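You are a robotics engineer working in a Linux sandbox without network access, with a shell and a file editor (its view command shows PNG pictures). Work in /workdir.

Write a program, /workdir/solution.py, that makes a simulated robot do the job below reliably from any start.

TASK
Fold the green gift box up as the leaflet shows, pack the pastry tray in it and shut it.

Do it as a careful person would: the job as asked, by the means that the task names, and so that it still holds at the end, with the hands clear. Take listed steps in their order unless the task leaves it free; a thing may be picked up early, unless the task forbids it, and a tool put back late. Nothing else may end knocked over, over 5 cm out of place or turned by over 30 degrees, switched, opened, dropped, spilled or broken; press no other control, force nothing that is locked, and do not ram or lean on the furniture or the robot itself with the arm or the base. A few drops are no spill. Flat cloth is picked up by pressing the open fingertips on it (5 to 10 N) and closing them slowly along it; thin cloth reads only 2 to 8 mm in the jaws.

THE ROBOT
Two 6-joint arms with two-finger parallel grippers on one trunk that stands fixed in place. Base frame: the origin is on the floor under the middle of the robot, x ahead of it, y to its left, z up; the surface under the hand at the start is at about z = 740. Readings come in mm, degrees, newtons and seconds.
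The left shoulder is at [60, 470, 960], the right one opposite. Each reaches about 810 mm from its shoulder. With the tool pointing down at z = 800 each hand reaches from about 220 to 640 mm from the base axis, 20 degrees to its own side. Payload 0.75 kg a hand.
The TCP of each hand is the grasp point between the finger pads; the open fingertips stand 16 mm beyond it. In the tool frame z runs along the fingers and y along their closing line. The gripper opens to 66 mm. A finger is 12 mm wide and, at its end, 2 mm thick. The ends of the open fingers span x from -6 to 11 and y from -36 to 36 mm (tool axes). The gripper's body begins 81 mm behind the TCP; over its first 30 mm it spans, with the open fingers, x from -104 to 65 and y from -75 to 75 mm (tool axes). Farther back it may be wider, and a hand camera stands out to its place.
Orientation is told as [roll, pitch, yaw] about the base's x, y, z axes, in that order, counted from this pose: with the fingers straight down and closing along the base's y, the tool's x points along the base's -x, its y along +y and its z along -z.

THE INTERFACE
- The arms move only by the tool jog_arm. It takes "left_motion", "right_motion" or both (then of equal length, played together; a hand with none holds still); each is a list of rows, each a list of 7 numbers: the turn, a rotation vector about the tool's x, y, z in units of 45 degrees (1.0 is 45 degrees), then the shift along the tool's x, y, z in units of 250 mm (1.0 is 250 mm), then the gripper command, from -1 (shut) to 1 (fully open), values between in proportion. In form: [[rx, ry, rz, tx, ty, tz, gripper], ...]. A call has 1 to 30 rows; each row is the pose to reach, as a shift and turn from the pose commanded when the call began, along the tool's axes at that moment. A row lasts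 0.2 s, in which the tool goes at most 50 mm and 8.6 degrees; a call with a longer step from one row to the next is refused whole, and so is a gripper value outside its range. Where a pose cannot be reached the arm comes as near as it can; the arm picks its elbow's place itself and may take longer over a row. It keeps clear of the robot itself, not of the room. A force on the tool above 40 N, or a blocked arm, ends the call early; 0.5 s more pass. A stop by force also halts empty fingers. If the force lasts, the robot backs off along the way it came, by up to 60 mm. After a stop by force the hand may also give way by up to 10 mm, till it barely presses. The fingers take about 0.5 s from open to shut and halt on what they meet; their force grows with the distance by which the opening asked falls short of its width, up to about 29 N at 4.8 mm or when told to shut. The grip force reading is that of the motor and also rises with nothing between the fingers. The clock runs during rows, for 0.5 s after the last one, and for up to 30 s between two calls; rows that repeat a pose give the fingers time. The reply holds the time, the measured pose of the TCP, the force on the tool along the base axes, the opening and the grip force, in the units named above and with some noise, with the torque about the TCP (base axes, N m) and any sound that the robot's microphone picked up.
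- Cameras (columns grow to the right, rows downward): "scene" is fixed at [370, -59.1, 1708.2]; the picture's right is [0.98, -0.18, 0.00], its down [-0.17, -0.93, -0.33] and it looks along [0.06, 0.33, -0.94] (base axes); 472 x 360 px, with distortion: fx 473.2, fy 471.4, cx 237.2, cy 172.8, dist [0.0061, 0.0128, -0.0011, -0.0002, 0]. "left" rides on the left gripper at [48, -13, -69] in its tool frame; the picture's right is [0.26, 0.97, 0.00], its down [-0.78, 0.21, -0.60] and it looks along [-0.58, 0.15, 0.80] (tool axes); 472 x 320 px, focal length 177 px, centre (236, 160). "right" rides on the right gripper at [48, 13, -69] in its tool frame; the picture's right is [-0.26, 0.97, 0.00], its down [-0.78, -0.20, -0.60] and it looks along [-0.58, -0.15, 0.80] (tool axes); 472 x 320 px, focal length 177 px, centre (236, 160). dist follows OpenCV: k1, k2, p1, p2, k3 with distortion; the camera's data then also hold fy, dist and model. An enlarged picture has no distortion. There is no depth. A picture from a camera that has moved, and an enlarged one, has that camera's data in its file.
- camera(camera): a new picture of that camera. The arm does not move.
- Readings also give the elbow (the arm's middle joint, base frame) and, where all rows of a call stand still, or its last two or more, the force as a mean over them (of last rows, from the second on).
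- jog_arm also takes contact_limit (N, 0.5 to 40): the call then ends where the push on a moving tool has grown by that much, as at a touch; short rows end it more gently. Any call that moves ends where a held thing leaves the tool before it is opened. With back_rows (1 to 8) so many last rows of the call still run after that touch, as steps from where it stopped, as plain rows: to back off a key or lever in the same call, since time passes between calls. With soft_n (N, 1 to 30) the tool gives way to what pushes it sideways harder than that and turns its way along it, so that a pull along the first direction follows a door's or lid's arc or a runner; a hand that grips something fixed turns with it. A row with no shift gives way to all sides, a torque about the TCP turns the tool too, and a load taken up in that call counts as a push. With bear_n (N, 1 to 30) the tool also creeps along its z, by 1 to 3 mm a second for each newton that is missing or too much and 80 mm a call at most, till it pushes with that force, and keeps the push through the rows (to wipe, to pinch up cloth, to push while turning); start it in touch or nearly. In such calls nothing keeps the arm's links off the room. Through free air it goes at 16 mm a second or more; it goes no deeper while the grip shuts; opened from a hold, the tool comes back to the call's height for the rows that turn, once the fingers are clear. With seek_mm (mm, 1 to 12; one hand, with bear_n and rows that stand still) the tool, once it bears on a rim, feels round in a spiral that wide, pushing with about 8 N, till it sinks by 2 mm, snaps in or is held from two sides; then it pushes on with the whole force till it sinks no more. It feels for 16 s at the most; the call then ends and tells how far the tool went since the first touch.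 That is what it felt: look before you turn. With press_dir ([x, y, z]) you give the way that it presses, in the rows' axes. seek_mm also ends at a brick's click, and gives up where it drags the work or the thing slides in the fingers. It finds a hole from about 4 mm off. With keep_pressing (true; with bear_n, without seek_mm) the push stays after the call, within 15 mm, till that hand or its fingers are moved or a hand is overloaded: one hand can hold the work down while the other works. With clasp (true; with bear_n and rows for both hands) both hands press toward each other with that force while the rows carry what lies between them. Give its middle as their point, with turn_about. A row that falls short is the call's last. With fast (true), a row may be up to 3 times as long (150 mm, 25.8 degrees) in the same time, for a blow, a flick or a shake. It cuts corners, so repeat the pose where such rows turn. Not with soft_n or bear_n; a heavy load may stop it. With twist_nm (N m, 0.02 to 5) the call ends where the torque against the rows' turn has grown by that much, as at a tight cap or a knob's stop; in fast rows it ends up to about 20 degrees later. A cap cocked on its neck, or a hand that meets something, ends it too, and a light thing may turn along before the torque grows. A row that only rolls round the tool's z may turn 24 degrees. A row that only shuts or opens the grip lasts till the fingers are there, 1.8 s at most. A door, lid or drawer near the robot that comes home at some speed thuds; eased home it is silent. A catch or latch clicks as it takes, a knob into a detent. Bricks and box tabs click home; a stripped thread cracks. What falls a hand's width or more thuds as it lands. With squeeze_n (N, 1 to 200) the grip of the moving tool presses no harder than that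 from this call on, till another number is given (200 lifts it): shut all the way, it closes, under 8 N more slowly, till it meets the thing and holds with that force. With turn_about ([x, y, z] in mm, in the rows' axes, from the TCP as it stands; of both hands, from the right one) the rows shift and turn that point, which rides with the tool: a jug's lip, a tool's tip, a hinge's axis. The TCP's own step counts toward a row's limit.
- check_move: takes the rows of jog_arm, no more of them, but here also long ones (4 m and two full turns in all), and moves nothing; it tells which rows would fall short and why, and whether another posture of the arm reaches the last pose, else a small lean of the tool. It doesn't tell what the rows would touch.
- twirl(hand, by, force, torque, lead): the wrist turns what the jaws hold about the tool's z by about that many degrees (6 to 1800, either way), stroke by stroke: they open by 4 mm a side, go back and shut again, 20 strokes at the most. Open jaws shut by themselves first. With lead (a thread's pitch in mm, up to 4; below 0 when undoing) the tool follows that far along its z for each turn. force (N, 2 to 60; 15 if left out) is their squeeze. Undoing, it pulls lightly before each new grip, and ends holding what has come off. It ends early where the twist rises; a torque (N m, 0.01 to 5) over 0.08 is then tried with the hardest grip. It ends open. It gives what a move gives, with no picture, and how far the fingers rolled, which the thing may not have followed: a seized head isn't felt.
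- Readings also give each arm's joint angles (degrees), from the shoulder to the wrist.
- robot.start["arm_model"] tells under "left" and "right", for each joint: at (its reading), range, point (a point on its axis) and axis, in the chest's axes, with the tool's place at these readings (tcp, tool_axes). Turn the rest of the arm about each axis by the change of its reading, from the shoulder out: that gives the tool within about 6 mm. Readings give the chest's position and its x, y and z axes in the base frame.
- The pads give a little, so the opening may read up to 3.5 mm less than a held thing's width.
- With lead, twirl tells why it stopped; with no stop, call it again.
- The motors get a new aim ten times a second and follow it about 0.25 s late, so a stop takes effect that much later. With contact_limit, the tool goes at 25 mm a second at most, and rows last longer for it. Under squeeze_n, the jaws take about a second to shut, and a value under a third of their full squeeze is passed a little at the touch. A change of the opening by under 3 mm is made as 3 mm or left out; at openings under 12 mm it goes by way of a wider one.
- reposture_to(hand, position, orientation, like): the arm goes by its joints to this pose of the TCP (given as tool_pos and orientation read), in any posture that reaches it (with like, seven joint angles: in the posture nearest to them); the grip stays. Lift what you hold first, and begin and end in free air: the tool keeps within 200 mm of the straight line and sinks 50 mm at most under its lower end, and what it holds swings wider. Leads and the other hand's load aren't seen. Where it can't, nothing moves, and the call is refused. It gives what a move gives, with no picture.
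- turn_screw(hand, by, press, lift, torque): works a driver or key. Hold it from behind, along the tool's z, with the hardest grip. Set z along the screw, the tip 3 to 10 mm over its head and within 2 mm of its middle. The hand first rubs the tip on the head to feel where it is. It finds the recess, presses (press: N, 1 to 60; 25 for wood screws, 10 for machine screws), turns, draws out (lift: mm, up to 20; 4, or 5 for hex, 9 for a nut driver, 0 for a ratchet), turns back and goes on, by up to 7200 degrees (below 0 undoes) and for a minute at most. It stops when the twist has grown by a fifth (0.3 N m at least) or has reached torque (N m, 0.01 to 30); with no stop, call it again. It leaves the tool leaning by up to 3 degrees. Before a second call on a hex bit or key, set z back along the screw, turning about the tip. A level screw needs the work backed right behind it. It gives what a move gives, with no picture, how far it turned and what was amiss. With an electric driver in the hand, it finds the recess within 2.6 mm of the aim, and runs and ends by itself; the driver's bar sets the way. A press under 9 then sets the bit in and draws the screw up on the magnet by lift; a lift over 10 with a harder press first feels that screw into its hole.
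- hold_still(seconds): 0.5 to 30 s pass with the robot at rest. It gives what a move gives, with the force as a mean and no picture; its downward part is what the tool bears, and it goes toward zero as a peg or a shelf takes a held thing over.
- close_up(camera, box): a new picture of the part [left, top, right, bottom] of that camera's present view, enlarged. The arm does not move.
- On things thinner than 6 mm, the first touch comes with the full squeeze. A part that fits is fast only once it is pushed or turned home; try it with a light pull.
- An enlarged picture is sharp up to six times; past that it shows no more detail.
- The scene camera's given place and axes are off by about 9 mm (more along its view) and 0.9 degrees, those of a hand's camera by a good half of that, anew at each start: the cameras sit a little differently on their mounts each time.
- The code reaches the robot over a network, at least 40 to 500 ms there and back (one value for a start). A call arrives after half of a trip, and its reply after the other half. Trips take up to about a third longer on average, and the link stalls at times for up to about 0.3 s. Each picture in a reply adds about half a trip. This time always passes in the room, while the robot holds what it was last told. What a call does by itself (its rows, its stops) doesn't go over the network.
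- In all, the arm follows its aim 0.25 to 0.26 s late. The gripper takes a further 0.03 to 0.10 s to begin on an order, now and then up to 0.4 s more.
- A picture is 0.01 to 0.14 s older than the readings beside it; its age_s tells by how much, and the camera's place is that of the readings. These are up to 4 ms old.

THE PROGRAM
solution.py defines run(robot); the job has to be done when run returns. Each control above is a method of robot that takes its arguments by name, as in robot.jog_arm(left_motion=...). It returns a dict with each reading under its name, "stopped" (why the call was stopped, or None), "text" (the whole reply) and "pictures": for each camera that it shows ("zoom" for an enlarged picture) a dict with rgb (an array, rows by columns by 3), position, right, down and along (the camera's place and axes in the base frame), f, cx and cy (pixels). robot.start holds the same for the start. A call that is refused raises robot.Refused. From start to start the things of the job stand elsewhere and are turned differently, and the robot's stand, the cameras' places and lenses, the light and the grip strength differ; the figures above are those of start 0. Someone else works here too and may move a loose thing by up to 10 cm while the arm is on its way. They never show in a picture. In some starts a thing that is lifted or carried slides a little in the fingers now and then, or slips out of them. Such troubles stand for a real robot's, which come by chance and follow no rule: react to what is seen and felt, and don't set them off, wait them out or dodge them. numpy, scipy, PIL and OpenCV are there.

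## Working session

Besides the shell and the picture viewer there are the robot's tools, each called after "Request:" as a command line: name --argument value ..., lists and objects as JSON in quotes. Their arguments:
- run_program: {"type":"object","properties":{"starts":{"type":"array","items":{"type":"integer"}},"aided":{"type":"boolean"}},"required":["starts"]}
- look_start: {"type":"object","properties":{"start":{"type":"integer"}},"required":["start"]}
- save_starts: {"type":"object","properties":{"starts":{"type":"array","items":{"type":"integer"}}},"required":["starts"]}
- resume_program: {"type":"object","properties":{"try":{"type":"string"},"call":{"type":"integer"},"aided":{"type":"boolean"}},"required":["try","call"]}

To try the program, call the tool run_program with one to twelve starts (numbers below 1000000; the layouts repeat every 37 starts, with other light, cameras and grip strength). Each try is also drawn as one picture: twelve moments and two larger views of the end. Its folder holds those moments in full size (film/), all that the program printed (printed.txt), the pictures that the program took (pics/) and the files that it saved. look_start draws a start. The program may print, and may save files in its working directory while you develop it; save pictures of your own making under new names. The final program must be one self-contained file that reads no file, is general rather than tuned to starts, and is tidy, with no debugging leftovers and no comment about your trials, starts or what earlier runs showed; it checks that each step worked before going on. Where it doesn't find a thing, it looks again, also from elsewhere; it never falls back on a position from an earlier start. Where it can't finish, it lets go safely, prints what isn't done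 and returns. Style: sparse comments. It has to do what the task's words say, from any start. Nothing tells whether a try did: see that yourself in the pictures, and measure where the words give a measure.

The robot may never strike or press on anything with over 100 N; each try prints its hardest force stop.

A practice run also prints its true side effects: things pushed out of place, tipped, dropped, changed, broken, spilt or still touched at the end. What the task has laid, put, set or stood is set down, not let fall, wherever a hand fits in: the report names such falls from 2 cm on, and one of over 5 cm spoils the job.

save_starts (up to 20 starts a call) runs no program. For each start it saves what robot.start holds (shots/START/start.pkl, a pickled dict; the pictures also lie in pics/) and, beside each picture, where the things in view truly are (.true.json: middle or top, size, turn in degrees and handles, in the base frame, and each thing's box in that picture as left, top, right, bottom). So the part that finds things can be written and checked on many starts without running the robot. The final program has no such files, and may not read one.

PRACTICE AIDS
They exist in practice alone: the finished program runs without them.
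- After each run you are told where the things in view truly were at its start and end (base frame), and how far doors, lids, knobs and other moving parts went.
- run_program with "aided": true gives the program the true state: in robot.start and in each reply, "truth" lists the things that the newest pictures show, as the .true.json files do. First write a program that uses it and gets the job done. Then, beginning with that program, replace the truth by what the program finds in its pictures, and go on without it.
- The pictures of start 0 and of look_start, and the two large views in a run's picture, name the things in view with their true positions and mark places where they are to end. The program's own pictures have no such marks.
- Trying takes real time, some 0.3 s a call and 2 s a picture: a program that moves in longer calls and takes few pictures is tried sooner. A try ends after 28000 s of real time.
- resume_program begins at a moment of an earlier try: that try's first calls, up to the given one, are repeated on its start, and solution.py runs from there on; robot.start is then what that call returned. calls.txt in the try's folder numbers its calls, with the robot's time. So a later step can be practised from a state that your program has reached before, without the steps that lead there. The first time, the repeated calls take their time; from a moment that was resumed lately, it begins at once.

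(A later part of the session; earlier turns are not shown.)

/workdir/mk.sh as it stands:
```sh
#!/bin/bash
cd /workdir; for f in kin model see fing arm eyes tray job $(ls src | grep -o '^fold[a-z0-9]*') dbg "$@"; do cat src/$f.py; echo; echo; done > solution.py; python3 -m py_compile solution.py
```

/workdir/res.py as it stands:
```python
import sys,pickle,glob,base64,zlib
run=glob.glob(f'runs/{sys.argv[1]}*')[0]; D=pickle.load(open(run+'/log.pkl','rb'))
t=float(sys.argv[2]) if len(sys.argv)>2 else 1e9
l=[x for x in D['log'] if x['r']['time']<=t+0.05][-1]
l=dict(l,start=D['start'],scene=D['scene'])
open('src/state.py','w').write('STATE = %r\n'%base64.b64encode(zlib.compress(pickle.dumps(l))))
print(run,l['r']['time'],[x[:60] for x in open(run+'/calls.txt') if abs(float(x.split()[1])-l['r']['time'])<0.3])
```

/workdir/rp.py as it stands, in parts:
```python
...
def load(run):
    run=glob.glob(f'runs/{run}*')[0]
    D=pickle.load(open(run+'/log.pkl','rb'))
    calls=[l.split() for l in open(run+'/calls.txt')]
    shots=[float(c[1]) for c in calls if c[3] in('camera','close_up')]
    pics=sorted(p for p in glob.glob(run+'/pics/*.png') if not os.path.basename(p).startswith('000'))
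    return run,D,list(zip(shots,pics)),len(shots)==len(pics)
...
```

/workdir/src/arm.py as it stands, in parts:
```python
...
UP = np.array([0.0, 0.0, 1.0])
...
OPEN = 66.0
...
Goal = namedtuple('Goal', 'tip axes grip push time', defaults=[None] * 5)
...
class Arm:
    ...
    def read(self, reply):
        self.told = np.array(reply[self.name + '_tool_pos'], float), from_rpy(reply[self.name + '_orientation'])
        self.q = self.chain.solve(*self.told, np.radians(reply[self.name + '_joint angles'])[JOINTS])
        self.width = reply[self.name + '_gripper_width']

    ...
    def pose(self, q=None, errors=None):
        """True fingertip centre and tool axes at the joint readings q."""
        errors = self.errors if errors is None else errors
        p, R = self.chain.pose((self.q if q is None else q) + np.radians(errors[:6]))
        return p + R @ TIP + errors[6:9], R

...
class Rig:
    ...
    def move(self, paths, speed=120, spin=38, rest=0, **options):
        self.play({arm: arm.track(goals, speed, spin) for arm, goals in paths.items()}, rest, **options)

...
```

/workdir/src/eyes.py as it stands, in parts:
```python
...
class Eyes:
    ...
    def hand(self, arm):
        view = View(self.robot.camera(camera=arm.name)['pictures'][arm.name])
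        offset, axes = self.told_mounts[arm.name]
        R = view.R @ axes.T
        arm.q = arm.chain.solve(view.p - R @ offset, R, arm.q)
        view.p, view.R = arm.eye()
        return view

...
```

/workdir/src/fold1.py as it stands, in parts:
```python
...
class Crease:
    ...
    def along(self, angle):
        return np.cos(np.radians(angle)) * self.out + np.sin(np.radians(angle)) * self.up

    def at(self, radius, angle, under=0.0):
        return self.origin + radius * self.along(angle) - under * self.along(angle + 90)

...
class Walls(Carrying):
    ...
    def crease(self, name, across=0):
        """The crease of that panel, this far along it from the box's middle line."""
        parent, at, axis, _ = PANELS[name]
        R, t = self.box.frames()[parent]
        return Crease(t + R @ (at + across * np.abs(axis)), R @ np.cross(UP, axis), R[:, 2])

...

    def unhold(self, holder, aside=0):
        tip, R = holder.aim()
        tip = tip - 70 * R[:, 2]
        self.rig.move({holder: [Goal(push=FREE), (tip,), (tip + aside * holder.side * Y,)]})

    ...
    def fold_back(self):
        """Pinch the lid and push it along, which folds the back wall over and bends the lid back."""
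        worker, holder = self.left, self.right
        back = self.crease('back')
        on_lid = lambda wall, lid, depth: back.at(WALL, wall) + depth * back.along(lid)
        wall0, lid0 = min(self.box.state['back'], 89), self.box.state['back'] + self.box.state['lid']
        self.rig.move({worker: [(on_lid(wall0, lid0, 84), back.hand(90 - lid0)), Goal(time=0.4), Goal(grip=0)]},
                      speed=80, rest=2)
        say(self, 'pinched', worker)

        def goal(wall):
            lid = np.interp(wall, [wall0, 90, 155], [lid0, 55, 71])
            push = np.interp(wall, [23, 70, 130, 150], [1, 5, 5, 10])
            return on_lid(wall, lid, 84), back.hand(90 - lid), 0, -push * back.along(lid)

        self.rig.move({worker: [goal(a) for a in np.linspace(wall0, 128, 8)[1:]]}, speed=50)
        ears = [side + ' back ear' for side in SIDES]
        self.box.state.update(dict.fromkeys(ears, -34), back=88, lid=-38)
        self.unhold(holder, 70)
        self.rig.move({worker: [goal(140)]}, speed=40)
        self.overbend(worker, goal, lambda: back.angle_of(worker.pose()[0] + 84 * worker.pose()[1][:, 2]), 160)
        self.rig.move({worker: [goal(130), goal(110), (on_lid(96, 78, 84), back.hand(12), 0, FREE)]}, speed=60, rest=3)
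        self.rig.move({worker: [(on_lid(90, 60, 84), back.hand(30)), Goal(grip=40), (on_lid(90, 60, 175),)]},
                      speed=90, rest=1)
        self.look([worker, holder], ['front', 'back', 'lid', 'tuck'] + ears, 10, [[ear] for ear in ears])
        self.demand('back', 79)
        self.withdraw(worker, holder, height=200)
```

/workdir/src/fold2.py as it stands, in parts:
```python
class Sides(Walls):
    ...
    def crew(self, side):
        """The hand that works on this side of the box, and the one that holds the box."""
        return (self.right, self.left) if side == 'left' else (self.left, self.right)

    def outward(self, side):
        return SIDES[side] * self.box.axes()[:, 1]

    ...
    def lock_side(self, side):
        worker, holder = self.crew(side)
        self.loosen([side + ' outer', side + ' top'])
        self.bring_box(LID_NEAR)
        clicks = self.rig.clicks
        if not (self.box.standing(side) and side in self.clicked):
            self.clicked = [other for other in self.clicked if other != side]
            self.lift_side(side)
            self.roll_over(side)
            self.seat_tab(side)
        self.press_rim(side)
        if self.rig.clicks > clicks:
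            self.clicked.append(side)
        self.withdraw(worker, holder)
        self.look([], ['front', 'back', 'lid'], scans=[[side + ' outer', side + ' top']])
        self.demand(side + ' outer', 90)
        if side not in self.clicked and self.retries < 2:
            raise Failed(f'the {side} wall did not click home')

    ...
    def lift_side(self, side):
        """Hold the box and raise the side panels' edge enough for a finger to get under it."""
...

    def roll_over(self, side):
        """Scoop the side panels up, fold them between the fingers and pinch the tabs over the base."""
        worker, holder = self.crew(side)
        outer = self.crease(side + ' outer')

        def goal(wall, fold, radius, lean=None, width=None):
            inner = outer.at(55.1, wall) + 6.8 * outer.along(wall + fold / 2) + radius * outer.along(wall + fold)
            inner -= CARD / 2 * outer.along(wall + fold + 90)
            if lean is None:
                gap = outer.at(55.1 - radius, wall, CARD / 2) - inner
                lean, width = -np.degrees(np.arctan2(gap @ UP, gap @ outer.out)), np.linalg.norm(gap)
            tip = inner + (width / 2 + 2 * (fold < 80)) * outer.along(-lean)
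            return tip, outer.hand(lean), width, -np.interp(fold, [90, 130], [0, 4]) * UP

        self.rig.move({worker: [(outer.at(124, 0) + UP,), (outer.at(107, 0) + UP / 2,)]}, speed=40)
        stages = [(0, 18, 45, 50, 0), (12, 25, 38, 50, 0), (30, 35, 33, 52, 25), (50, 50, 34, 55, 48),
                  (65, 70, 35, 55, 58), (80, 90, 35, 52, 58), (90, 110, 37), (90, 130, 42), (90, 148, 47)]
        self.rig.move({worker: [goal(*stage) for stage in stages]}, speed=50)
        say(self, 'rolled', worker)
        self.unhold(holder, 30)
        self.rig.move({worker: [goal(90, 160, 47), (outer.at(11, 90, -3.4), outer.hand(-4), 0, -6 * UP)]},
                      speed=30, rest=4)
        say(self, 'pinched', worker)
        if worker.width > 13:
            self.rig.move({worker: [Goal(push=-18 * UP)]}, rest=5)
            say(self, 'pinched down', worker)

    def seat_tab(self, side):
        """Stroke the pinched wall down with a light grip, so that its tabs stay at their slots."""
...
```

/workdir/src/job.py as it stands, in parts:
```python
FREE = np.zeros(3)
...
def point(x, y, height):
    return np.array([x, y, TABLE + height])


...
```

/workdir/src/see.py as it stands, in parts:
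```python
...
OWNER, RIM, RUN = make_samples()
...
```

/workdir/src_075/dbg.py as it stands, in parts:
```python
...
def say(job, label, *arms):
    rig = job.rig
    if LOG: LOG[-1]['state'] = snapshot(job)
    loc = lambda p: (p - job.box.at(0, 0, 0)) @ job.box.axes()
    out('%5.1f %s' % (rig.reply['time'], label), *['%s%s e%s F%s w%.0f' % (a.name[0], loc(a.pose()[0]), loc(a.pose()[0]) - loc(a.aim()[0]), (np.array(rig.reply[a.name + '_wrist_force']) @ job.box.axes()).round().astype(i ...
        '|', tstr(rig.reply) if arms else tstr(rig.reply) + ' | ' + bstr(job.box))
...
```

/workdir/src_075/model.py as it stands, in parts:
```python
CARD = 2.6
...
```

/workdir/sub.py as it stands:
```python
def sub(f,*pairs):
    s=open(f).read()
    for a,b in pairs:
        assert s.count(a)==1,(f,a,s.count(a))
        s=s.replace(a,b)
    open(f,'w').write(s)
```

View /workdir/v/a.png

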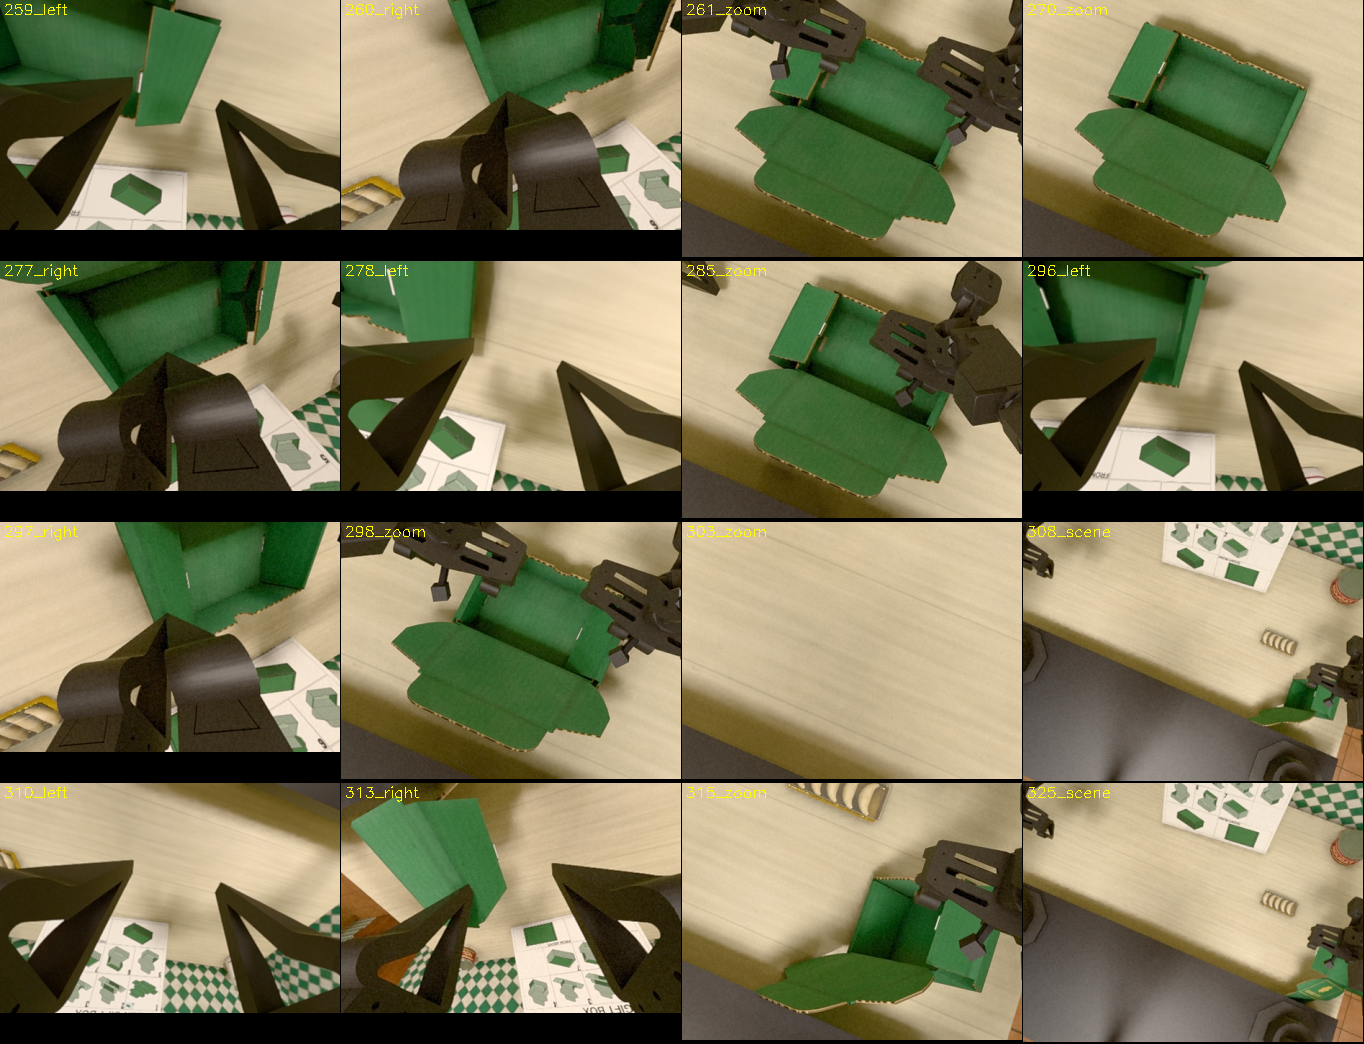

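```bash
cd /workdir && cat > an5.py <<'EOF'
import sys,pickle,glob,numpy as np
np.set_printoptions(precision=1,suppress=True,linewidth=200)
run=sorted(glob.glob(f'runs/{sys.argv[1]}*'))[-1]; D=pickle.load(open(run+'/log.pkl','rb'))
t0,t1=map(float,sys.argv[2:4])
for l in D['log']:
    r=l['r']
    if t0<=r['time']<=t1:
        T={t['name'].replace('green gift box ',''):t for t in r.get('truth') or []}
        b=T.get('green gift box')
        s='%.1f '%r['time']+('box %s y%.1f t%.1f'%(np.array(b['centre']),b['yaw'],b['tilt']) if b else '')
        for k in ('left outer wall','left wall top','left inner wall','right outer wall','right wall top','right inner wall','front wall','back wall'):
            if k in T: s+=' %s=%.1f'%(''.join(w[0] for w in k.split()),T[k]['now'])
        s+=' L%s R%s w%.0f,%.0f'%(np.array(r['left_tool_pos']),np.array(r['right_tool_pos']),r['left_gripper_width'],r['right_gripper_width'])
        print(s, [x for x in r['text'].split('\n') if 'heard' in x])
EOF
python3 an5.py 076_start10008 652 682
# all pops of a locked wall in earlier dev runs
cat > an6.py <<'EOF'
import pickle,glob
n=0
for run in sorted(glob.glob('runs/0[5-7]*')):
    try: D=pickle.load(open(run+'/log.pkl','rb'))
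    except Exception: continue
    locked={}
    for l in D['log']:
        r=l['r']; T={t['name'].replace('green gift box ',''):t for t in r.get('truth') or []}
        for s in 'left','right':
            k=s+' wall top'; o=T.get(s+' outer wall')
            if k in T and o:
                a=T[k]['now']; i=T.get(s+' inner wall',{'now':0})['now']
                if a>88 and o['now']>89 and i>80 and not locked.get(s): locked[s]=r['time']; n+=1
                elif locked.get(s) and a<80: print(run,s,'popped at',r['time'],'locked',locked[s],a,i,o['now']); locked[s]=None
print(n,'locks')
EOF
python3 an6.py
```

```text
653.2 box [374.  -3. 741.] y88.0 t0.0 low=89.5 lwt=94.5 liw=84.7 row=52.0 rwt=34.7 riw=72.6 fw=89.0 bw=89.0 L[402.3 181.5 801.2] R[382.6 -28.1 774.4] w66,0 []
655.2 box [374.  -3. 741.] y88.0 t0.0 low=89.5 lwt=94.5 liw=84.7 row=51.9 rwt=34.7 riw=72.6 fw=89.0 bw=89.0 L[401.9 181.5 800.8] R[380.9 -29.4 757.4] w66,0 []
657.2 box [374.  -3. 741.] y88.0 t0.0 low=89.5 lwt=94.5 liw=84.7 row=51.8 rwt=34.7 riw=72.6 fw=89.0 bw=89.0 L[382.2 228.7 777.6] R[381.  -29.3 757.3] w0,0 []
659.5 box [374.  -3. 741.] y88.0 t0.0 low=89.5 lwt=94.5 liw=84.7 row=51.8 rwt=34.7 riw=72.6 fw=89.0 bw=89.0 L[383.4 201.2 752.8] R[381.  -29.3 757.3] w0,0 []
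664.8 box [374.  -3. 741.] y88.0 t0.0 low=89.5 lwt=94.5 liw=84.7 row=87.4 rwt=45.5 riw=105.1 fw=89.0 bw=89.0 L[379.2  77.5 765.4] R[381.  -29.3 757.3] w36,0 []
667.2 box [374.  -2. 741.] y88.0 t0.0 low=89.5 lwt=94.5 liw=84.7 row=87.3 rwt=45.5 riw=104.5 fw=89.0 bw=89.0 L[379.1  77.2 765.4] R[383.4 -83.2 821. ] w36,0 []
669.2 box [373.  -4. 742.] y88.0 t0.0 low=89.8 lwt=72.6 liw=106.4 row=90.4 rwt=60.9 riw=118.7 fw=89.1 bw=89.0 L[380.4  82.4 764.6] R[382.4 -84.  821. ] w8,0 []
671.0 box [374.  -5. 741.] y88.0 t0.0 low=89.8 lwt=72.6 liw=106.3 row=90.4 rwt=61.5 riw=118.2 fw=89.1 bw=89.0 L[381.5  81.4 763.8] R[382.4 -84.1 821.2] w10,0 []
673.2 box [373.  -5. 741.] y88.0 t0.0 low=89.8 lwt=72.6 liw=106.3 row=90.4 rwt=61.2 riw=118.4 fw=89.1 bw=89.0 L[381.2  81.4 759. ] R[382.4 -84.2 821.5] w10,0 []
677.2 box [373.  -7. 742.] y87.0 t0.0 low=89.8 lwt=72.6 liw=106.3 row=58.9 rwt=34.7 riw=72.6 fw=89.1 bw=89.0 L[382.6  79.9 770.9] R[382.6 -84.3 821.7] w66,0 []
679.0 box [373.  -7. 741.] y87.0 t0.0 low=89.8 lwt=72.6 liw=106.3 row=52.0 rwt=34.7 riw=72.6 fw=89.1 bw=89.0 L[381.3  96.  835.3] R[382.6 -84.3 822. ] w66,0 []
680.1 box [373.  -7. 741.] y87.0 t0.0 low=89.8 lwt=72.6 liw=106.3 row=52.0 rwt=34.7 riw=72.6 fw=89.1 bw=89.0 L[382.9  96.5 836.4] R[382.6 -84.3 822.1] w66,0 []
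runs/076_start10008 left popped at 669.2 locked 354.3 72.6 106.4 89.8
95 locks
```

```bash
cd /workdir
python3 res.py 076_start10008 375.5 && cat > src/e2.py <<'EOF'
def roll_goal(job, side):
    outer = job.crease(side + ' outer')
    def goal(wall, fold, radius, lean=None, width=None):
        inner = outer.at(55.1, wall) + 6.8 * outer.along(wall + fold / 2) + radius * outer.along(wall + fold)
        inner -= CARD / 2 * outer.along(wall + fold + 90)
        if lean is None:
            gap = outer.at(55.1 - radius, wall, CARD / 2) - inner
            lean, width = -np.degrees(np.arctan2(gap @ UP, gap @ outer.out)), np.linalg.norm(gap)
        tip = inner + (width / 2 + 2 * (fold < 80)) * outer.along(-lean)
        return tip, outer.hand(lean), width, -np.interp(fold, [90, 130], [0, 4]) * UP
    return outer, goal
def script(job):
    side = 'right'; worker, holder = job.crew(side); outer, goal = roll_goal(job, side)
    job.rig.move({worker: [(outer.at(124, 0) + UP,), (outer.at(107, 0) + UP / 2,)]}, speed=40)
    say(job, 'under', worker)
    stages = [(0, 18, 45, 50, 0), (12, 25, 38, 50, 0), (30, 35, 33, 52, 25), (50, 50, 34, 55, 48),
              (65, 70, 35, 55, 58), (80, 90, 35, 52, 58), (90, 110, 37), (90, 130, 42), (90, 148, 47)]
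    for s in stages:
        job.rig.move({worker: [goal(*s)]}, speed=50)
        say(job, str(s[:3]), worker)
EOF
./mk.sh state e2
```

```text
runs/076_start10008 375.5 ['234 375.5 s jog_arm\n', '235 375.6 s camera\n']
```

Request:
resume_program --try "076_start10008" --call 234 --aided true

```text
start 10008: the program ran to its end; ended at 389 s after 10 calls; force stops 0; side effects: gift box is still touched; gift box right inner is still touched; picture: runs/077_start10008/film.png
truly, at the start (base frame, mm): green gift box middle [312.0, 271.0, 741.0], turned -93.0 degrees; pastry tray middle [484.0, -54.0, 754.0], turned 67.0 degrees; green gift box inside top [316.0, 270.0, 743.0], turned -93.0 degrees; green gift box left inner wall middle [321.0, 447.0, 741.0], turned to -0.0 degrees (shut 90.0, open 0.0); green gift box left wall top middle [320.0, 417.0, 741.0], turned to -0.0 degrees (shut 90.0, open 0.0); green gift box left outer wall middle [318.0, 386.0, 741.0], turned to -0.0 degrees (shut 90.0, open 0.0); green gift box left back ear middle [395.0, 374.0, 741.0], turned to 0.0 degrees (shut 90.0, open 0.0); green gift box left front ear middle [240.0, 382.0, 741.0], turned to -0.0 degrees (shut 90.0, open 0.0); green gift box left lid wing middle [474.0, 359.0, 741.0], turned to 0.0 degrees (shut 90.0, open 0.0); green gift box back wall middle [391.0, 266.0, 741.0], turned to -0.0 degrees (shut 90.0, open 0.0); green gift box front wall middle [233.0, 275.0, 741.0], turned to 0.0 degrees (shut 90.0, open 0.0); green gift box lid middle [468.0, 262.0, 741.0], turned to -0.0 degrees (shut 90.0, open 0.0); green gift box tuck flap middle [542.0, 258.0, 741.0], turned to -0.0 degrees (shut 90.0, open 0.0); green gift box right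 back ear middle [384.0, 159.0, 741.0], turned to 0.0 degrees (shut 90.0, open 0.0); green gift box right outer wall middle [306.0, 155.0, 741.0], turned to -0.0 degrees (shut 90.0, open 0.0); green gift box right front ear middle [229.0, 167.0, 741.0], turned to -0.0 degrees (shut 90.0, open 0.0)
truly, at the end (base frame, mm): green gift box middle [384.0, 15.0, 741.0], turned 90.0 degrees; pastry tray middle [486.0, -333.0, 754.0], turned 90.0 degrees; green gift box inside top [380.0, 15.0, 743.0], turned 90.0 degrees; green gift box right inner wall middle [384.0, 83.0, 773.0], turned to 49.6 degrees (shut 90.0, open 0.0); green gift box right outer wall middle [384.0, 104.0, 769.0], turned to 88.6 degrees (shut 90.0, open 0.0); green gift box right wall top middle [384.0, 101.0, 796.0], turned to 98.3 degrees (shut 90.0, open 0.0); green gift box right back ear middle [354.0, 100.0, 768.0], turned to 89.3 degrees (shut 90.0, open 0.0); green gift box front wall middle [437.0, 15.0, 769.0], turned to 88.4 degrees (shut 90.0, open 0.0); green gift box left inner wall middle [385.0, -67.0, 769.0], turned to 84.5 degrees (shut 90.0, open 0.0); green gift box left outer wall middle [385.0, -74.0, 769.0], turned to 89.5 degrees (shut 90.0, open 0.0); green gift box left wall top middle [385.0, -71.0, 796.0], turned to 94.8 degrees (shut 90.0, open 0.0); green gift box left back ear middle [355.0, -71.0, 768.0], turned to 89.4 degrees (shut 90.0, open 0.0); green gift box back wall middle [332.0, 14.0, 769.0], turned to 88.5 degrees (shut 90.0, open 0.0); green gift box right lid wing middle [294.0, 111.0, 830.0], turned to 0.2 degrees (shut 90.0, open 0.0); green gift box lid middle [294.0, 14.0, 830.0], turned to -46.5 degrees (shut 90.0, open 0.0); green gift box left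 lid wing middle [294.0, -83.0, 830.0], turned to 0.1 degrees (shut 90.0, open 0.0)
truly, parts that move: green gift box left inner wall turns from 90 (shut) to 0 (open) degrees: -0 at the start, -0.4 to 110.3 on the way, 84.5 at the end; green gift box left wall top turns from 90 (shut) to 0 (open) degrees: -0 at the start, -0.4 to 95.1 on the way, 94.8 at the end; green gift box left outer wall turns from 90 (shut) to 0 (open) degrees: -0 at the start, -0 to 90.4 on the way, 89.5 at the end; green gift box left back ear turns from 90 (shut) to 0 (open) degrees: 0 at the start, -66.9 to 154.9 on the way, 89.4 at the end; green gift box left front ear turns from 90 (shut) to 0 (open) degrees: -0 at the start, -61.4 to 159.1 on the way, 89.4 at the end; green gift box left lid wing turns from 90 (shut) to 0 (open) degrees: 0 at the start, 0 to 0.2 on the way, 0.1 at the end; green gift box back wall turns from 90 (shut) to 0 (open) degrees: -0 at the start, -0 to 159.1 on the way, 88.5 at the end; green gift box front wall turns from 90 (shut) to 0 (open) degrees: 0 at the start, 0 to 155.8 on the way, 88.4 at the end
```

```bash
cd /workdir && cat > sx <<'EOF'
#!/bin/bash
d=$(ls -d /workdir/runs/* | tail -${1:-1}); for r in $d; do echo $r; sed -E 's/ tray [0-9,-]+ y-?[0-9]+ t[0-9]+//; s/ (LFe|LBe|RFe|RBe|lid|tuck)=-?[0-9]+//g; s/ \| est.*//' $r/log.txt | cut -c1-200; done
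EOF
chmod +x sx; ./sx
```

```text
/workdir/runs/077_start10008
377.4 under l[  -3.4 -198.6    2.5] e[-3.4 -3.4  0.7] F[ 4 -5  2] w0 | box 384,14,741 y180 t0 Lt=95 Ri=13 Li=84 Lo=90 F=89 B=88
378.4 (0, 18, 45) l[  -1.5 -196.4   13.5] e[-1.5 -1.9 -0. ] F[-5  1 -7] w0 | box 384,14,741 y180 t0 Lt=95 Rt=3 Ri=17 Ro=2 Li=84 Lo=90 F=89 B=88
379.6 (12, 25, 38) l[  -0.9 -185.6   34.7] e[-0.9 -4.9 -1.2] F[ 1 -3 -4] w0 | box 384,14,741 y180 t0 Lt=95 Rt=9 Ri=30 Ro=4 Li=84 Lo=90 F=89 B=88
380.8 (30, 35, 33) l[  -2.6 -168.3   50.3] e[-2.6 -3.8 -1.5] F[ 3 -3 -5] w24 | box 384,15,741 y180 t0 Lt=95 Rt=15 Ri=39 Ro=17 Li=84 Lo=90 F=89 B=88
382.2 (50, 50, 34) l[  -3.4 -137.8   64.1] e[-3.4 -2.1  1.6] F[ 6 -4  4] w48 | box 384,15,741 y180 t0 Lt=95 Rt=15 Ri=35 Ro=48 Li=84 Lo=90 F=88 B=88
384.2 (65, 70, 35) l[  -3.8 -103.9   61.7] e[-3.8  0.3  3.5] F[ 5 -4  3] w59 | box 384,15,741 y180 t0 Lt=95 Rt=12 Ri=29 Ro=78 Li=84 Lo=90 F=88 B=88
385.4 (80, 90, 35) l[ -4.5 -78.6  50.2] e[-4.5 -1.2  4.6] F[ 5 -7  5] w59 | box 384,15,741 y180 t0 Lt=95 Rt=28 Ri=41 Ro=90 Li=84 Lo=90 F=88 B=88
386.6 (90, 110, 37) l[ -3.8 -67.4  37.9] e[-3.8  1.1  3.8] F[ 4 -4  3] w51 | box 384,15,741 y180 t0 Lt=95 Rt=63 Ri=41 Ro=90 Li=84 Lo=90 F=88 B=88
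387.6 (90, 130, 42) l[ -0.7 -69.9  23.9] e[-0.7 -0.7  0.1] F[ 5 -4  4] w42 | box 384,15,741 y180 t0 Lt=95 Rt=92 Ri=39 Ro=88 Li=84 Lo=90 F=88 B=88
388.7 (90, 148, 47) l[ -1.2 -72.7  16.2] e[-1.2 -0.1  1.9] F[ 6 -6  5] w34 | box 384,15,741 y180 t0 Lt=95 Rt=98 Ri=50 Ro=89 Li=84 Lo=90 F=88 B=88
```

```bash
cd /workdir && python3 - <<'EOF'
s=open('src/e2.py').read()
s=s[:s.index('    for s in stages:')]
s+='''    for part in stages[:6], stages[6:7], stages[7:]:
        job.rig.move({worker: [goal(*s) for s in part]}, speed=50)
        say(job, str(part[-1][:3]), worker)
'''
open('src/e2.py','w').write(s)
EOF
./mk.sh state e2
```

```text
(no output)
```

Request:
resume_program --try "076_start10008" --call 234 --aided true

```text
start 10008: the program ran to its end; ended at 384 s after 4 calls; force stops 0; side effects: gift box is still touched; gift box right side is still touched; gift box right inner is still touched; picture: runs/078_start10008/film.png
truly, at the start (base frame, mm): green gift box middle [312.0, 271.0, 741.0], turned -93.0 degrees; pastry tray middle [484.0, -54.0, 754.0], turned 67.0 degrees; green gift box inside top [316.0, 270.0, 743.0], turned -93.0 degrees; green gift box left inner wall middle [321.0, 447.0, 741.0], turned to -0.0 degrees (shut 90.0, open 0.0); green gift box left wall top middle [320.0, 417.0, 741.0], turned to -0.0 degrees (shut 90.0, open 0.0); green gift box left outer wall middle [318.0, 386.0, 741.0], turned to -0.0 degrees (shut 90.0, open 0.0); green gift box left back ear middle [395.0, 374.0, 741.0], turned to 0.0 degrees (shut 90.0, open 0.0); green gift box left front ear middle [240.0, 382.0, 741.0], turned to -0.0 degrees (shut 90.0, open 0.0); green gift box left lid wing middle [474.0, 359.0, 741.0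], turned to 0.0 degrees (shut 90.0, open 0.0); green gift box back wall middle [391.0, 266.0, 741.0], turned to -0.0 degrees (shut 90.0, open 0.0); green gift box front wall middle [233.0, 275.0, 741.0], turned to 0.0 degrees (shut 90.0, open 0.0); green gift box lid middle [468.0, 262.0, 741.0], turned to -0.0 degrees (shut 90.0, open 0.0); green gift box tuck flap middle [542.0, 258.0, 741.0], turned to -0.0 degrees (shut 90.0, open 0.0); green gift box right back ear middle [384.0, 159.0, 741.0], turned to 0.0 degrees (shut 90.0, open 0.0); green gift box right outer wall middle [306.0, 155.0, 741.0], turned to -0.0 degrees (shut 90.0, open 0.0); green gift box right front ear middle [229.0, 167.0, 741.0], turned to -0.0 degrees (shut 90.0, open 0.0)
truly, at the end (base frame, mm): green gift box middle [384.0, 14.0, 741.0], turned 90.0 degrees; pastry tray middle [486.0, -333.0, 754.0], turned 90.0 degrees; green gift box inside top [380.0, 14.0, 743.0], turned 90.0 degrees; green gift box right outer wall middle [384.0, 103.0, 769.0], turned to 88.4 degrees (shut 90.0, open 0.0); green gift box right inner wall middle [384.0, 87.0, 780.0], turned to 124.4 degrees (shut 90.0, open 0.0); green gift box right front ear middle [414.0, 100.0, 768.0], turned to 89.3 degrees (shut 90.0, open 0.0); green gift box right wall top middle [384.0, 103.0, 800.0], turned to 23.8 degrees (shut 90.0, open 0.0); green gift box right back ear middle [354.0, 99.0, 768.0], turned to 89.3 degrees (shut 90.0, open 0.0); green gift box front wall middle [437.0, 14.0, 769.0], turned to 88.3 degrees (shut 90.0, open 0.0); green gift box left inner wall middle [385.0, -67.0, 769.0], turned to 84.5 degrees (shut 90.0, open 0.0); green gift box left outer wall middle [385.0, -74.0, 769.0],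 turned to 89.5 degrees (shut 90.0, open 0.0); green gift box left wall top middle [385.0, -71.0, 796.0], turned to 94.8 degrees (shut 90.0, open 0.0); green gift box left back ear middle [355.0, -71.0, 768.0], turned to 89.4 degrees (shut 90.0, open 0.0); green gift box back wall middle [332.0, 14.0, 769.0], turned to 88.5 degrees (shut 90.0, open 0.0); green gift box right lid wing middle [294.0, 111.0, 830.0], turned to 0.2 degrees (shut 90.0, open 0.0); green gift box lid middle [294.0, 14.0, 830.0], turned to -46.5 degrees (shut 90.0, open 0.0)
truly, parts that move: green gift box left inner wall turns from 90 (shut) to 0 (open) degrees: -0 at the start, -0 to 84.5 on the way, 84.5 at the end; green gift box left wall top turns from 90 (shut) to 0 (open) degrees: -0 at the start, -0 to 94.8 on the way, 94.8 at the end; green gift box left outer wall turns from 90 (shut) to 0 (open) degrees: -0 at the start, -0 to 89.5 on the way, 89.5 at the end; green gift box left back ear turns from 90 (shut) to 0 (open) degrees: 0 at the start, 0 to 89.4 on the way, 89.4 at the end; green gift box left front ear turns from 90 (shut) to 0 (open) degrees: -0 at the start, -0 to -0 on the way, -0 at the end; green gift box left lid wing turns from 90 (shut) to 0 (open) degrees: 0 at the start, 0 to 0.1 on the way, 0.1 at the end; green gift box back wall turns from 90 (shut) to 0 (open) degrees: -0 at the start, -0 to 88.5 on the way, 88.5 at the end; green gift box front wall turns from 90 (shut) to 0 (open) degrees: 0 at the start, 0 to 88.7 on the way, 88.3 at the end
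```

```bash
cd /workdir && ./sx
```

```text
/workdir/runs/078_start10008
377.4 under l[  -2.6 -198.9    2.7] e[-2.6 -3.7  0.9] F[ 7 -6  5] w0 | box 384,14,741 y180 t0 Lt=95 Ri=13 Li=84 Lo=90 F=89 B=88
381.5 (80, 90, 35) l[ -4.2 -77.9  49.4] e[-4.2 -0.4  3.8] F[ 4 -4  5] w57 | box 384,14,741 y180 t0 Lt=95 Rt=26 Ri=70 Ro=72 Li=84 Lo=90 F=88 B=88
382.8 (90, 110, 37) l[ -3.7 -69.1  38.2] e[-3.7 -0.6  4.1] F[ 6 -6  3] w50 | box 384,14,741 y180 t0 Lt=95 Rt=27 Ri=84 Ro=86 Li=84 Lo=90 F=88 B=88
384.0 (90, 148, 47) l[ -1.8 -72.7  16.2] e[-1.8 -0.1  2. ] F[ 5 -4  3] w34 | box 384,14,741 y180 t0 Lt=95 Rt=24 Ri=124 Ro=88 Li=84 Lo=90 F=88 B=88
```

```bash
cd /workdir
cat > /tmp/ed.py <<'EOF'
import sys; sys.path.insert(0,'/workdir')
s=open('src/fold2.py').read()
a=s.index('    def roll_over(self, side):'); b=s.index("        say(self, 'pinched', worker)")
new='''    def side_goal(self, side, wall, top, inner, radius, width=None):
        """The inner fingertip at this radius on the inner wall; with no width given the other is on the outer wall."""
        outer, fold, lean = self.crease(side + ' outer'), top + inner, np.interp(wall, [10, 50], [50, 55])
        touch = outer.at(55.1, wall) + 6.8 * outer.along(wall + top) + radius * outer.along(wall + fold)
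        touch -= CARD / 2 * outer.along(wall + fold + 90)
        if width is None:
            gap = outer.at(55.1 - radius, wall, CARD / 2) - touch
            lean, width = -np.degrees(np.arctan2(gap @ UP, gap @ outer.out)), np.linalg.norm(gap)
        tip = touch + (width / 2 + 2 * (fold < 60)) * outer.along(-lean)
        return tip, outer.hand(lean), width, -np.interp(fold, [90, 130], [0, 4]) * UP

    def scoop_side(self, side):
        """Swing the side panels up from below and let them sink back to where the crease holds them."""
        worker, outer = self.crew(side)[0], self.crease(side + ' outer')
        self.rig.move({worker: [(outer.at(124, 0) + UP,), (outer.at(107, 0) + UP / 2,)]}, speed=40)
        stages = [(0, 2, 16, 45), (5, 8, 28, 43), (20, 14, 38, 43), (50, 14, 36, 42), (82, 13, 33, 41)]
        self.rig.move({worker: [self.side_goal(side, *stage, 0) for stage in stages]}, speed=70, rest=2)
        say(self, 'scooped', worker)
        self.rig.move({worker: [self.side_goal(side, *stage, 0) for stage in [(50, 10, 28, 42), (22, 4, 18, 42)]]})
        say(self, 'sunk', worker)

    def roll_over(self, side):
        """Fold the side panels between the fingers and pinch the tabs over the base.

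        The inner finger starts near the top and only slides toward the edge, so that the top strip folds first.
        """
        worker, holder = self.crew(side)
        outer, goal = self.crease(side + ' outer'), partial(self.side_goal, side)
        stages = [(22, 4, 18, 18, 10), (42, 5, 20, 18, 30), (65, 10, 24, 18, 40), (90, 16, 28, 18, 40),
                  (90, 34, 30, 19, 42), (90, 52, 34, 21), (90, 70, 40, 24), (90, 84, 46, 30), (90, 92, 56, 45)]
        for part in PARTS:
            self.rig.move({worker: [goal(*stage) for stage in stages[part]]}, speed=60)
            say(self, 'rolled', worker)
        self.unhold(holder, 30, 105)
        self.rig.move({worker: [goal(90, 80, 80, 47), (outer.at(11, 90, -3.4), outer.hand(-4), 0, -6 * UP)]},
                      speed=30, rest=4)
'''
s=s[:a]+new+s[b:]
s=s.replace("""            self.lift_side(side)
""","""            self.lift_side(side)
            if self.box.state[side + ' outer'] < 25:
                self.scoop_side(side)
""")
open('src/fold2.py','w').write(s)
from sub import sub
sub('src/fold1.py',("def unhold(self, holder, aside=0):","def unhold(self, holder, aside=0, back=70):"),("tip = tip - 70 * R[:, 2]","tip = tip - back * R[:, 2]"))
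EOF
python3 /tmp/ed.py
python3 - <<'EOF'
s=open('/workdir/src/e2.py').read()
s=s[:s.index('def script')]
open('/workdir/src/old_roll.py','w').write(s+'''
def old_roll(job, side):
    worker, holder = job.crew(side); outer, goal = roll_goal(job, side)
    job.rig.move({worker: [(outer.at(124, 0) + UP,), (outer.at(107, 0) + UP / 2,)]}, speed=40)
    stages = [(0, 18, 45, 50, 0), (12, 25, 38, 50, 0), (30, 35, 33, 52, 25), (50, 50, 34, 55, 48),
              (65, 70, 35, 55, 58), (80, 90, 35, 52, 58), (90, 110, 37), (90, 130, 42), (90, 148, 47)]
    job.rig.move({worker: [goal(*s) for s in stages]}, speed=50)
    say(job, 'old rolled', worker)
    job.rig.move({worker: [goal(90, 160, 47), (outer.at(11, 90, -3.4), outer.hand(-4), 0, -6 * UP)]}, speed=30, rest=8)
    say(job, 'old pinched', worker)
    tip = worker.pose()[0]
    job.rig.move({worker: [Goal(grip=OPEN, push=FREE), (point(*(tip + 12 * outer.out)[:2], 24), outer.hand(0)), (point(*(tip + 12 * outer.out)[:2], 95),), (outer.at(135, 0) + 60 * UP, outer.hand(50), 0), (outer.at(135, 0) + 25 * UP,)]})
    say(job, 'released', worker)
''')
open('/workdir/src/e2.py','w').write('''PARTS = [slice(0, 4), slice(4, 6), slice(6, 8), slice(8, 9)]
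def script(job):
    side = 'right'
    job.scoop_side(side); job.roll_over(side); job.seat_tab(side)
    say(job, 'end', job.left)
''')
EOF
./mk.sh state e2
```

```text
(no output)
```

Request:
resume_program --try "076_start10008" --call 234 --aided true

```text
start 10008: the program ran to its end; ended at 407 s after 14 calls; force stops 0; side effects: none; picture: runs/079_start10008/film.png
truly, at the start (base frame, mm): green gift box middle [312.0, 271.0, 741.0], turned -93.0 degrees; pastry tray middle [484.0, -54.0, 754.0], turned 67.0 degrees; green gift box inside top [316.0, 270.0, 743.0], turned -93.0 degrees; green gift box left inner wall middle [321.0, 447.0, 741.0], turned to -0.0 degrees (shut 90.0, open 0.0); green gift box left wall top middle [320.0, 417.0, 741.0], turned to -0.0 degrees (shut 90.0, open 0.0); green gift box left outer wall middle [318.0, 386.0, 741.0], turned to -0.0 degrees (shut 90.0, open 0.0); green gift box left back ear middle [395.0, 374.0, 741.0], turned to 0.0 degrees (shut 90.0, open 0.0); green gift box left front ear middle [240.0, 382.0, 741.0], turned to -0.0 degrees (shut 90.0, open 0.0); green gift box left lid wing middle [474.0, 359.0, 741.0], turned to 0.0 degrees (shut 90.0, open 0.0); green gift box back wall middle [391.0, 266.0, 741.0], turned to -0.0 degrees (shut 90.0, open 0.0); green gift box front wall middle [233.0, 275.0, 741.0], turned to 0.0 degrees (shut 90.0, open 0.0); green gift box lid middle [468.0, 262.0, 741.0], turned to -0.0 degrees (shut 90.0, open 0.0); green gift box tuck flap middle [542.0, 258.0, 741.0], turned to -0.0 degrees (shut 90.0, open 0.0); green gift box right back ear middle [384.0, 159.0, 741.0], turned to 0.0 degrees (shut 90.0, open 0.0); green gift box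 right outer wall middle [306.0, 155.0, 741.0], turned to -0.0 degrees (shut 90.0, open 0.0); green gift box right front ear middle [229.0, 167.0, 741.0], turned to -0.0 degrees (shut 90.0, open 0.0)
truly, at the end (base frame, mm): green gift box middle [386.0, 3.0, 741.0], turned 90.0 degrees; pastry tray middle [486.0, -333.0, 754.0], turned 90.0 degrees; green gift box inside top [382.0, 3.0, 743.0], turned 90.0 degrees; green gift box right wall top middle [385.0, 89.0, 797.0], turned to 81.8 degrees (shut 90.0, open 0.0); green gift box left wall top middle [386.0, -82.0, 796.0], turned to 93.6 degrees (shut 90.0, open 0.0); green gift box right outer wall middle [385.0, 92.0, 769.0], turned to 89.5 degrees (shut 90.0, open 0.0); green gift box right inner wall middle [386.0, 85.0, 771.0], turned to 97.3 degrees (shut 90.0, open 0.0); green gift box right front ear middle [415.0, 89.0, 768.0], turned to 89.4 degrees (shut 90.0, open 0.0); green gift box right back ear middle [356.0, 89.0, 768.0], turned to 89.4 degrees (shut 90.0, open 0.0); green gift box left outer wall middle [386.0, -85.0, 769.0], turned to 89.5 degrees (shut 90.0, open 0.0); green gift box left inner wall middle [386.0, -78.0, 769.0], turned to 85.6 degrees (shut 90.0, open 0.0); green gift box right lid wing middle [296.0, 100.0, 831.0], turned to 0.2 degrees (shut 90.0, open 0.0); green gift box left back ear middle [356.0, -82.0, 768.0], turned to 89.4 degrees (shut 90.0, open 0.0); green gift box left lid wing middle [296.0, -94.0, 831.0], turned to 0.1 degrees (shut 90.0, open 0.0); green gift box front wall middle [438.0, 4.0, 769.0], turned to 89.2 degrees (shut 90.0, open 0.0); green gift box back wall middle [334.0, 3.0, 769.0], turned to 89.1 degrees (shut 90.0, open 0.0)
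truly, parts that move: green gift box left inner wall turns from 90 (shut) to 0 (open) degrees: -0 at the start, -0 to 85.8 on the way, 85.6 at the end; green gift box left wall top turns from 90 (shut) to 0 (open) degrees: -0 at the start, -0 to 94.8 on the way, 93.6 at the end; green gift box left outer wall turns from 90 (shut) to 0 (open) degrees: -0 at the start, -0 to 89.5 on the way, 89.5 at the end; green gift box left back ear turns from 90 (shut) to 0 (open) degrees: 0 at the start, 0 to 89.4 on the way, 89.4 at the end; green gift box left front ear turns from 90 (shut) to 0 (open) degrees: -0 at the start, -0 to -0 on the way, -0 at the end; green gift box left lid wing turns from 90 (shut) to 0 (open) degrees: 0 at the start, 0 to 0.1 on the way, 0.1 at the end; green gift box back wall turns from 90 (shut) to 0 (open) degrees: -0 at the start, -0 to 89.1 on the way, 89.1 at the end; green gift box front wall turns from 90 (shut) to 0 (open) degrees: 0 at the start, 0 to 89.2 on the way, 89.2 at the end
```

```bash
cd /workdir && ./sx; cat > src/e2.py <<'EOF'
PARTS = [slice(0, 4), slice(4, 6), slice(6, 7), slice(7, 8), slice(8, 9)]
def script(job):
    side = 'right'
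    old_roll(job, side); job.roll_over(side); job.seat_tab(side)
    say(job, 'end', job.left)
EOF
./mk.sh state old_roll e2
```

```text
/workdir/runs/079_start10008
381.0 scooped l[ -3.6 -72.   96. ] e[-3.6  0.2  1.9] F[ 7 -5  3] w0 | box 384,14,741 y180 t0 Lt=95 Rt=10 Ri=25 Ro=86 Li=84 Lo=90 F=88 B=88
382.6 sunk l[   1.3 -179.6   51.6] e[ 1.3 -1.8 -0. ] F[-1  1  3] w0 | box 384,14,741 y180 t0 Lt=95 Rt=5 Ri=17 Ro=41 Li=84 Lo=90 F=88 B=88
385.7 rolled l[ -2.6 -88.8  59.7] e[-2.6 -1.4  0.9] F[ 5 -5  5] w41 | box 384,14,741 y180 t0 Lt=95 Rt=12 Ri=24 Ro=90 Li=84 Lo=90 F=88 B=88
387.3 rolled l[ -3.6 -75.3  54.8] e[-3.6  0.4  5.4] F[ 1 -2 -3] w38 | box 384,14,741 y180 t0 Lt=95 Rt=42 Ri=34 Ro=90 Li=84 Lo=90 F=88 B=88
388.7 rolled l[ -2.2 -73.3  35.2] e[-2.2  0.2  2.6] F[ 5 -5  4] w33 | box 384,14,741 y180 t0 Lt=95 Rt=94 Ri=34 Ro=90 Li=84 Lo=90 F=88 B=88
389.7 rolled l[ -2.  -72.9  17. ] e[-2.   0.1  2. ] F[ 5 -6  5] w33 | box 384,14,741 y180 t0 Lt=95 Rt=98 Ri=50 Ro=89 Li=84 Lo=90 F=88 B=88
394.5 pinched l[ -0.2 -75.9  17.8] e[-0.2  8.9  5.5] F[ 4 -5  6] w22 | box 384,12,741 y180 t0 Lt=95 Rt=89 Ri=74 Ro=90 Li=86 Lo=90 F=88 B=88
   !!  ['heard: click']
397.0 pinched down l[  0.4 -80.1  12.3] e[0.4 4.7 0. ] F[ 1  0 16] w8 | box 384,10,741 y180 t0 Lt=94 Rt=80 Ri=100 Ro=90 Li=86 Lo=90 F=89 B=89
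401.0 borne l[  0.2 -80.    4.1] e[-0.2  0.1 -8.2] F[-1  0 13] w10 | box 384,9,741 y180 t0 Lt=94 Rt=82 Ri=98 Ro=90 Li=86 Lo=90 F=89 B=89
406.9 end l[  0.  -90.5  82.4] e[-0.2  1.5  0.4] F[ 1  1 -5] w66 | box 386,3,741 y180 t0 Lt=94 Rt=82 Ri=97 Ro=90 Li=86 Lo=90 F=89 B=89
```

Request:
resume_program --try "076_start10008" --call 234 --aided true

```text
start 10008: the program ran to its end; ended at 411 s after 15 calls; force stops 0; side effects: none; picture: runs/080_start10008/film.png
truly, at the start (base frame, mm): green gift box middle [312.0, 271.0, 741.0], turned -93.0 degrees; pastry tray middle [484.0, -54.0, 754.0], turned 67.0 degrees; green gift box inside top [316.0, 270.0, 743.0], turned -93.0 degrees; green gift box left inner wall middle [321.0, 447.0, 741.0], turned to -0.0 degrees (shut 90.0, open 0.0); green gift box left wall top middle [320.0, 417.0, 741.0], turned to -0.0 degrees (shut 90.0, open 0.0); green gift box left outer wall middle [318.0, 386.0, 741.0], turned to -0.0 degrees (shut 90.0, open 0.0); green gift box left back ear middle [395.0, 374.0, 741.0], turned to 0.0 degrees (shut 90.0, open 0.0); green gift box left front ear middle [240.0, 382.0, 741.0], turned to -0.0 degrees (shut 90.0, open 0.0); green gift box left lid wing middle [474.0, 359.0, 741.0], turned to 0.0 degrees (shut 90.0, open 0.0); green gift box back wall middle [391.0, 266.0, 741.0], turned to -0.0 degrees (shut 90.0, open 0.0); green gift box front wall middle [233.0, 275.0, 741.0], turned to 0.0 degrees (shut 90.0, open 0.0); green gift box lid middle [468.0, 262.0, 741.0], turned to -0.0 degrees (shut 90.0, open 0.0); green gift box tuck flap middle [542.0, 258.0, 741.0], turned to -0.0 degrees (shut 90.0, open 0.0); green gift box right back ear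 middle [384.0, 159.0, 741.0], turned to 0.0 degrees (shut 90.0, open 0.0); green gift box right outer wall middle [306.0, 155.0, 741.0], turned to -0.0 degrees (shut 90.0, open 0.0); green gift box right front ear middle [229.0, 167.0, 741.0], turned to -0.0 degrees (shut 90.0, open 0.0)
truly, at the end (base frame, mm): green gift box middle [392.0, 12.0, 741.0], turned 90.0 degrees; pastry tray middle [486.0, -333.0, 754.0], turned 90.0 degrees; green gift box inside top [388.0, 12.0, 743.0], turned 90.0 degrees; green gift box right inner wall middle [391.0, 111.0, 804.0], turned to 67.3 degrees (shut 90.0, open 0.0); green gift box right wall top middle [391.0, 135.0, 788.0], turned to 33.7 degrees (shut 90.0, open 0.0); green gift box left wall top middle [392.0, -73.0, 796.0], turned to 94.7 degrees (shut 90.0, open 0.0); green gift box right outer wall middle [391.0, 117.0, 763.0], turned to 51.8 degrees (shut 90.0, open 0.0); green gift box right back ear middle [362.0, 99.0, 768.0], turned to 85.3 degrees (shut 90.0, open 0.0); green gift box right front ear middle [421.0, 98.0, 768.0], turned to 86.4 degrees (shut 90.0, open 0.0); green gift box left outer wall middle [392.0, -77.0, 769.0], turned to 89.5 degrees (shut 90.0, open 0.0); green gift box left inner wall middle [392.0, -69.0, 769.0], turned to 84.5 degrees (shut 90.0, open 0.0); green gift box right lid wing middle [301.0, 109.0, 830.0], turned to 0.2 degrees (shut 90.0, open 0.0); green gift box left back ear middle [362.0, -73.0, 768.0], turned to 89.4 degrees (shut 90.0, open 0.0); green gift box left lid wing middle [301.0, -85.0, 830.0], turned to 0.1 degrees (shut 90.0, open 0.0); green gift box back wall middle [339.0, 12.0, 769.0], turned to 88.7 degrees (shut 90.0, open 0.0); green gift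 box lid middle [301.0, 12.0, 829.0], turned to -47.5 degrees (shut 90.0, open 0.0)
truly, parts that move: green gift box left inner wall turns from 90 (shut) to 0 (open) degrees: -0 at the start, -0 to 84.5 on the way, 84.5 at the end; green gift box left wall top turns from 90 (shut) to 0 (open) degrees: -0 at the start, -0 to 94.8 on the way, 94.7 at the end; green gift box left outer wall turns from 90 (shut) to 0 (open) degrees: -0 at the start, -0 to 89.5 on the way, 89.5 at the end; green gift box left back ear turns from 90 (shut) to 0 (open) degrees: 0 at the start, 0 to 89.4 on the way, 89.4 at the end; green gift box left front ear turns from 90 (shut) to 0 (open) degrees: -0 at the start, -0 to -0 on the way, -0 at the end; green gift box left lid wing turns from 90 (shut) to 0 (open) degrees: 0 at the start, 0 to 0.1 on the way, 0.1 at the end; green gift box back wall turns from 90 (shut) to 0 (open) degrees: -0 at the start, -0 to 88.7 on the way, 88.7 at the end; green gift box front wall turns from 90 (shut) to 0 (open) degrees: 0 at the start, 0 to 88.7 on the way, 88.7 at the end
```

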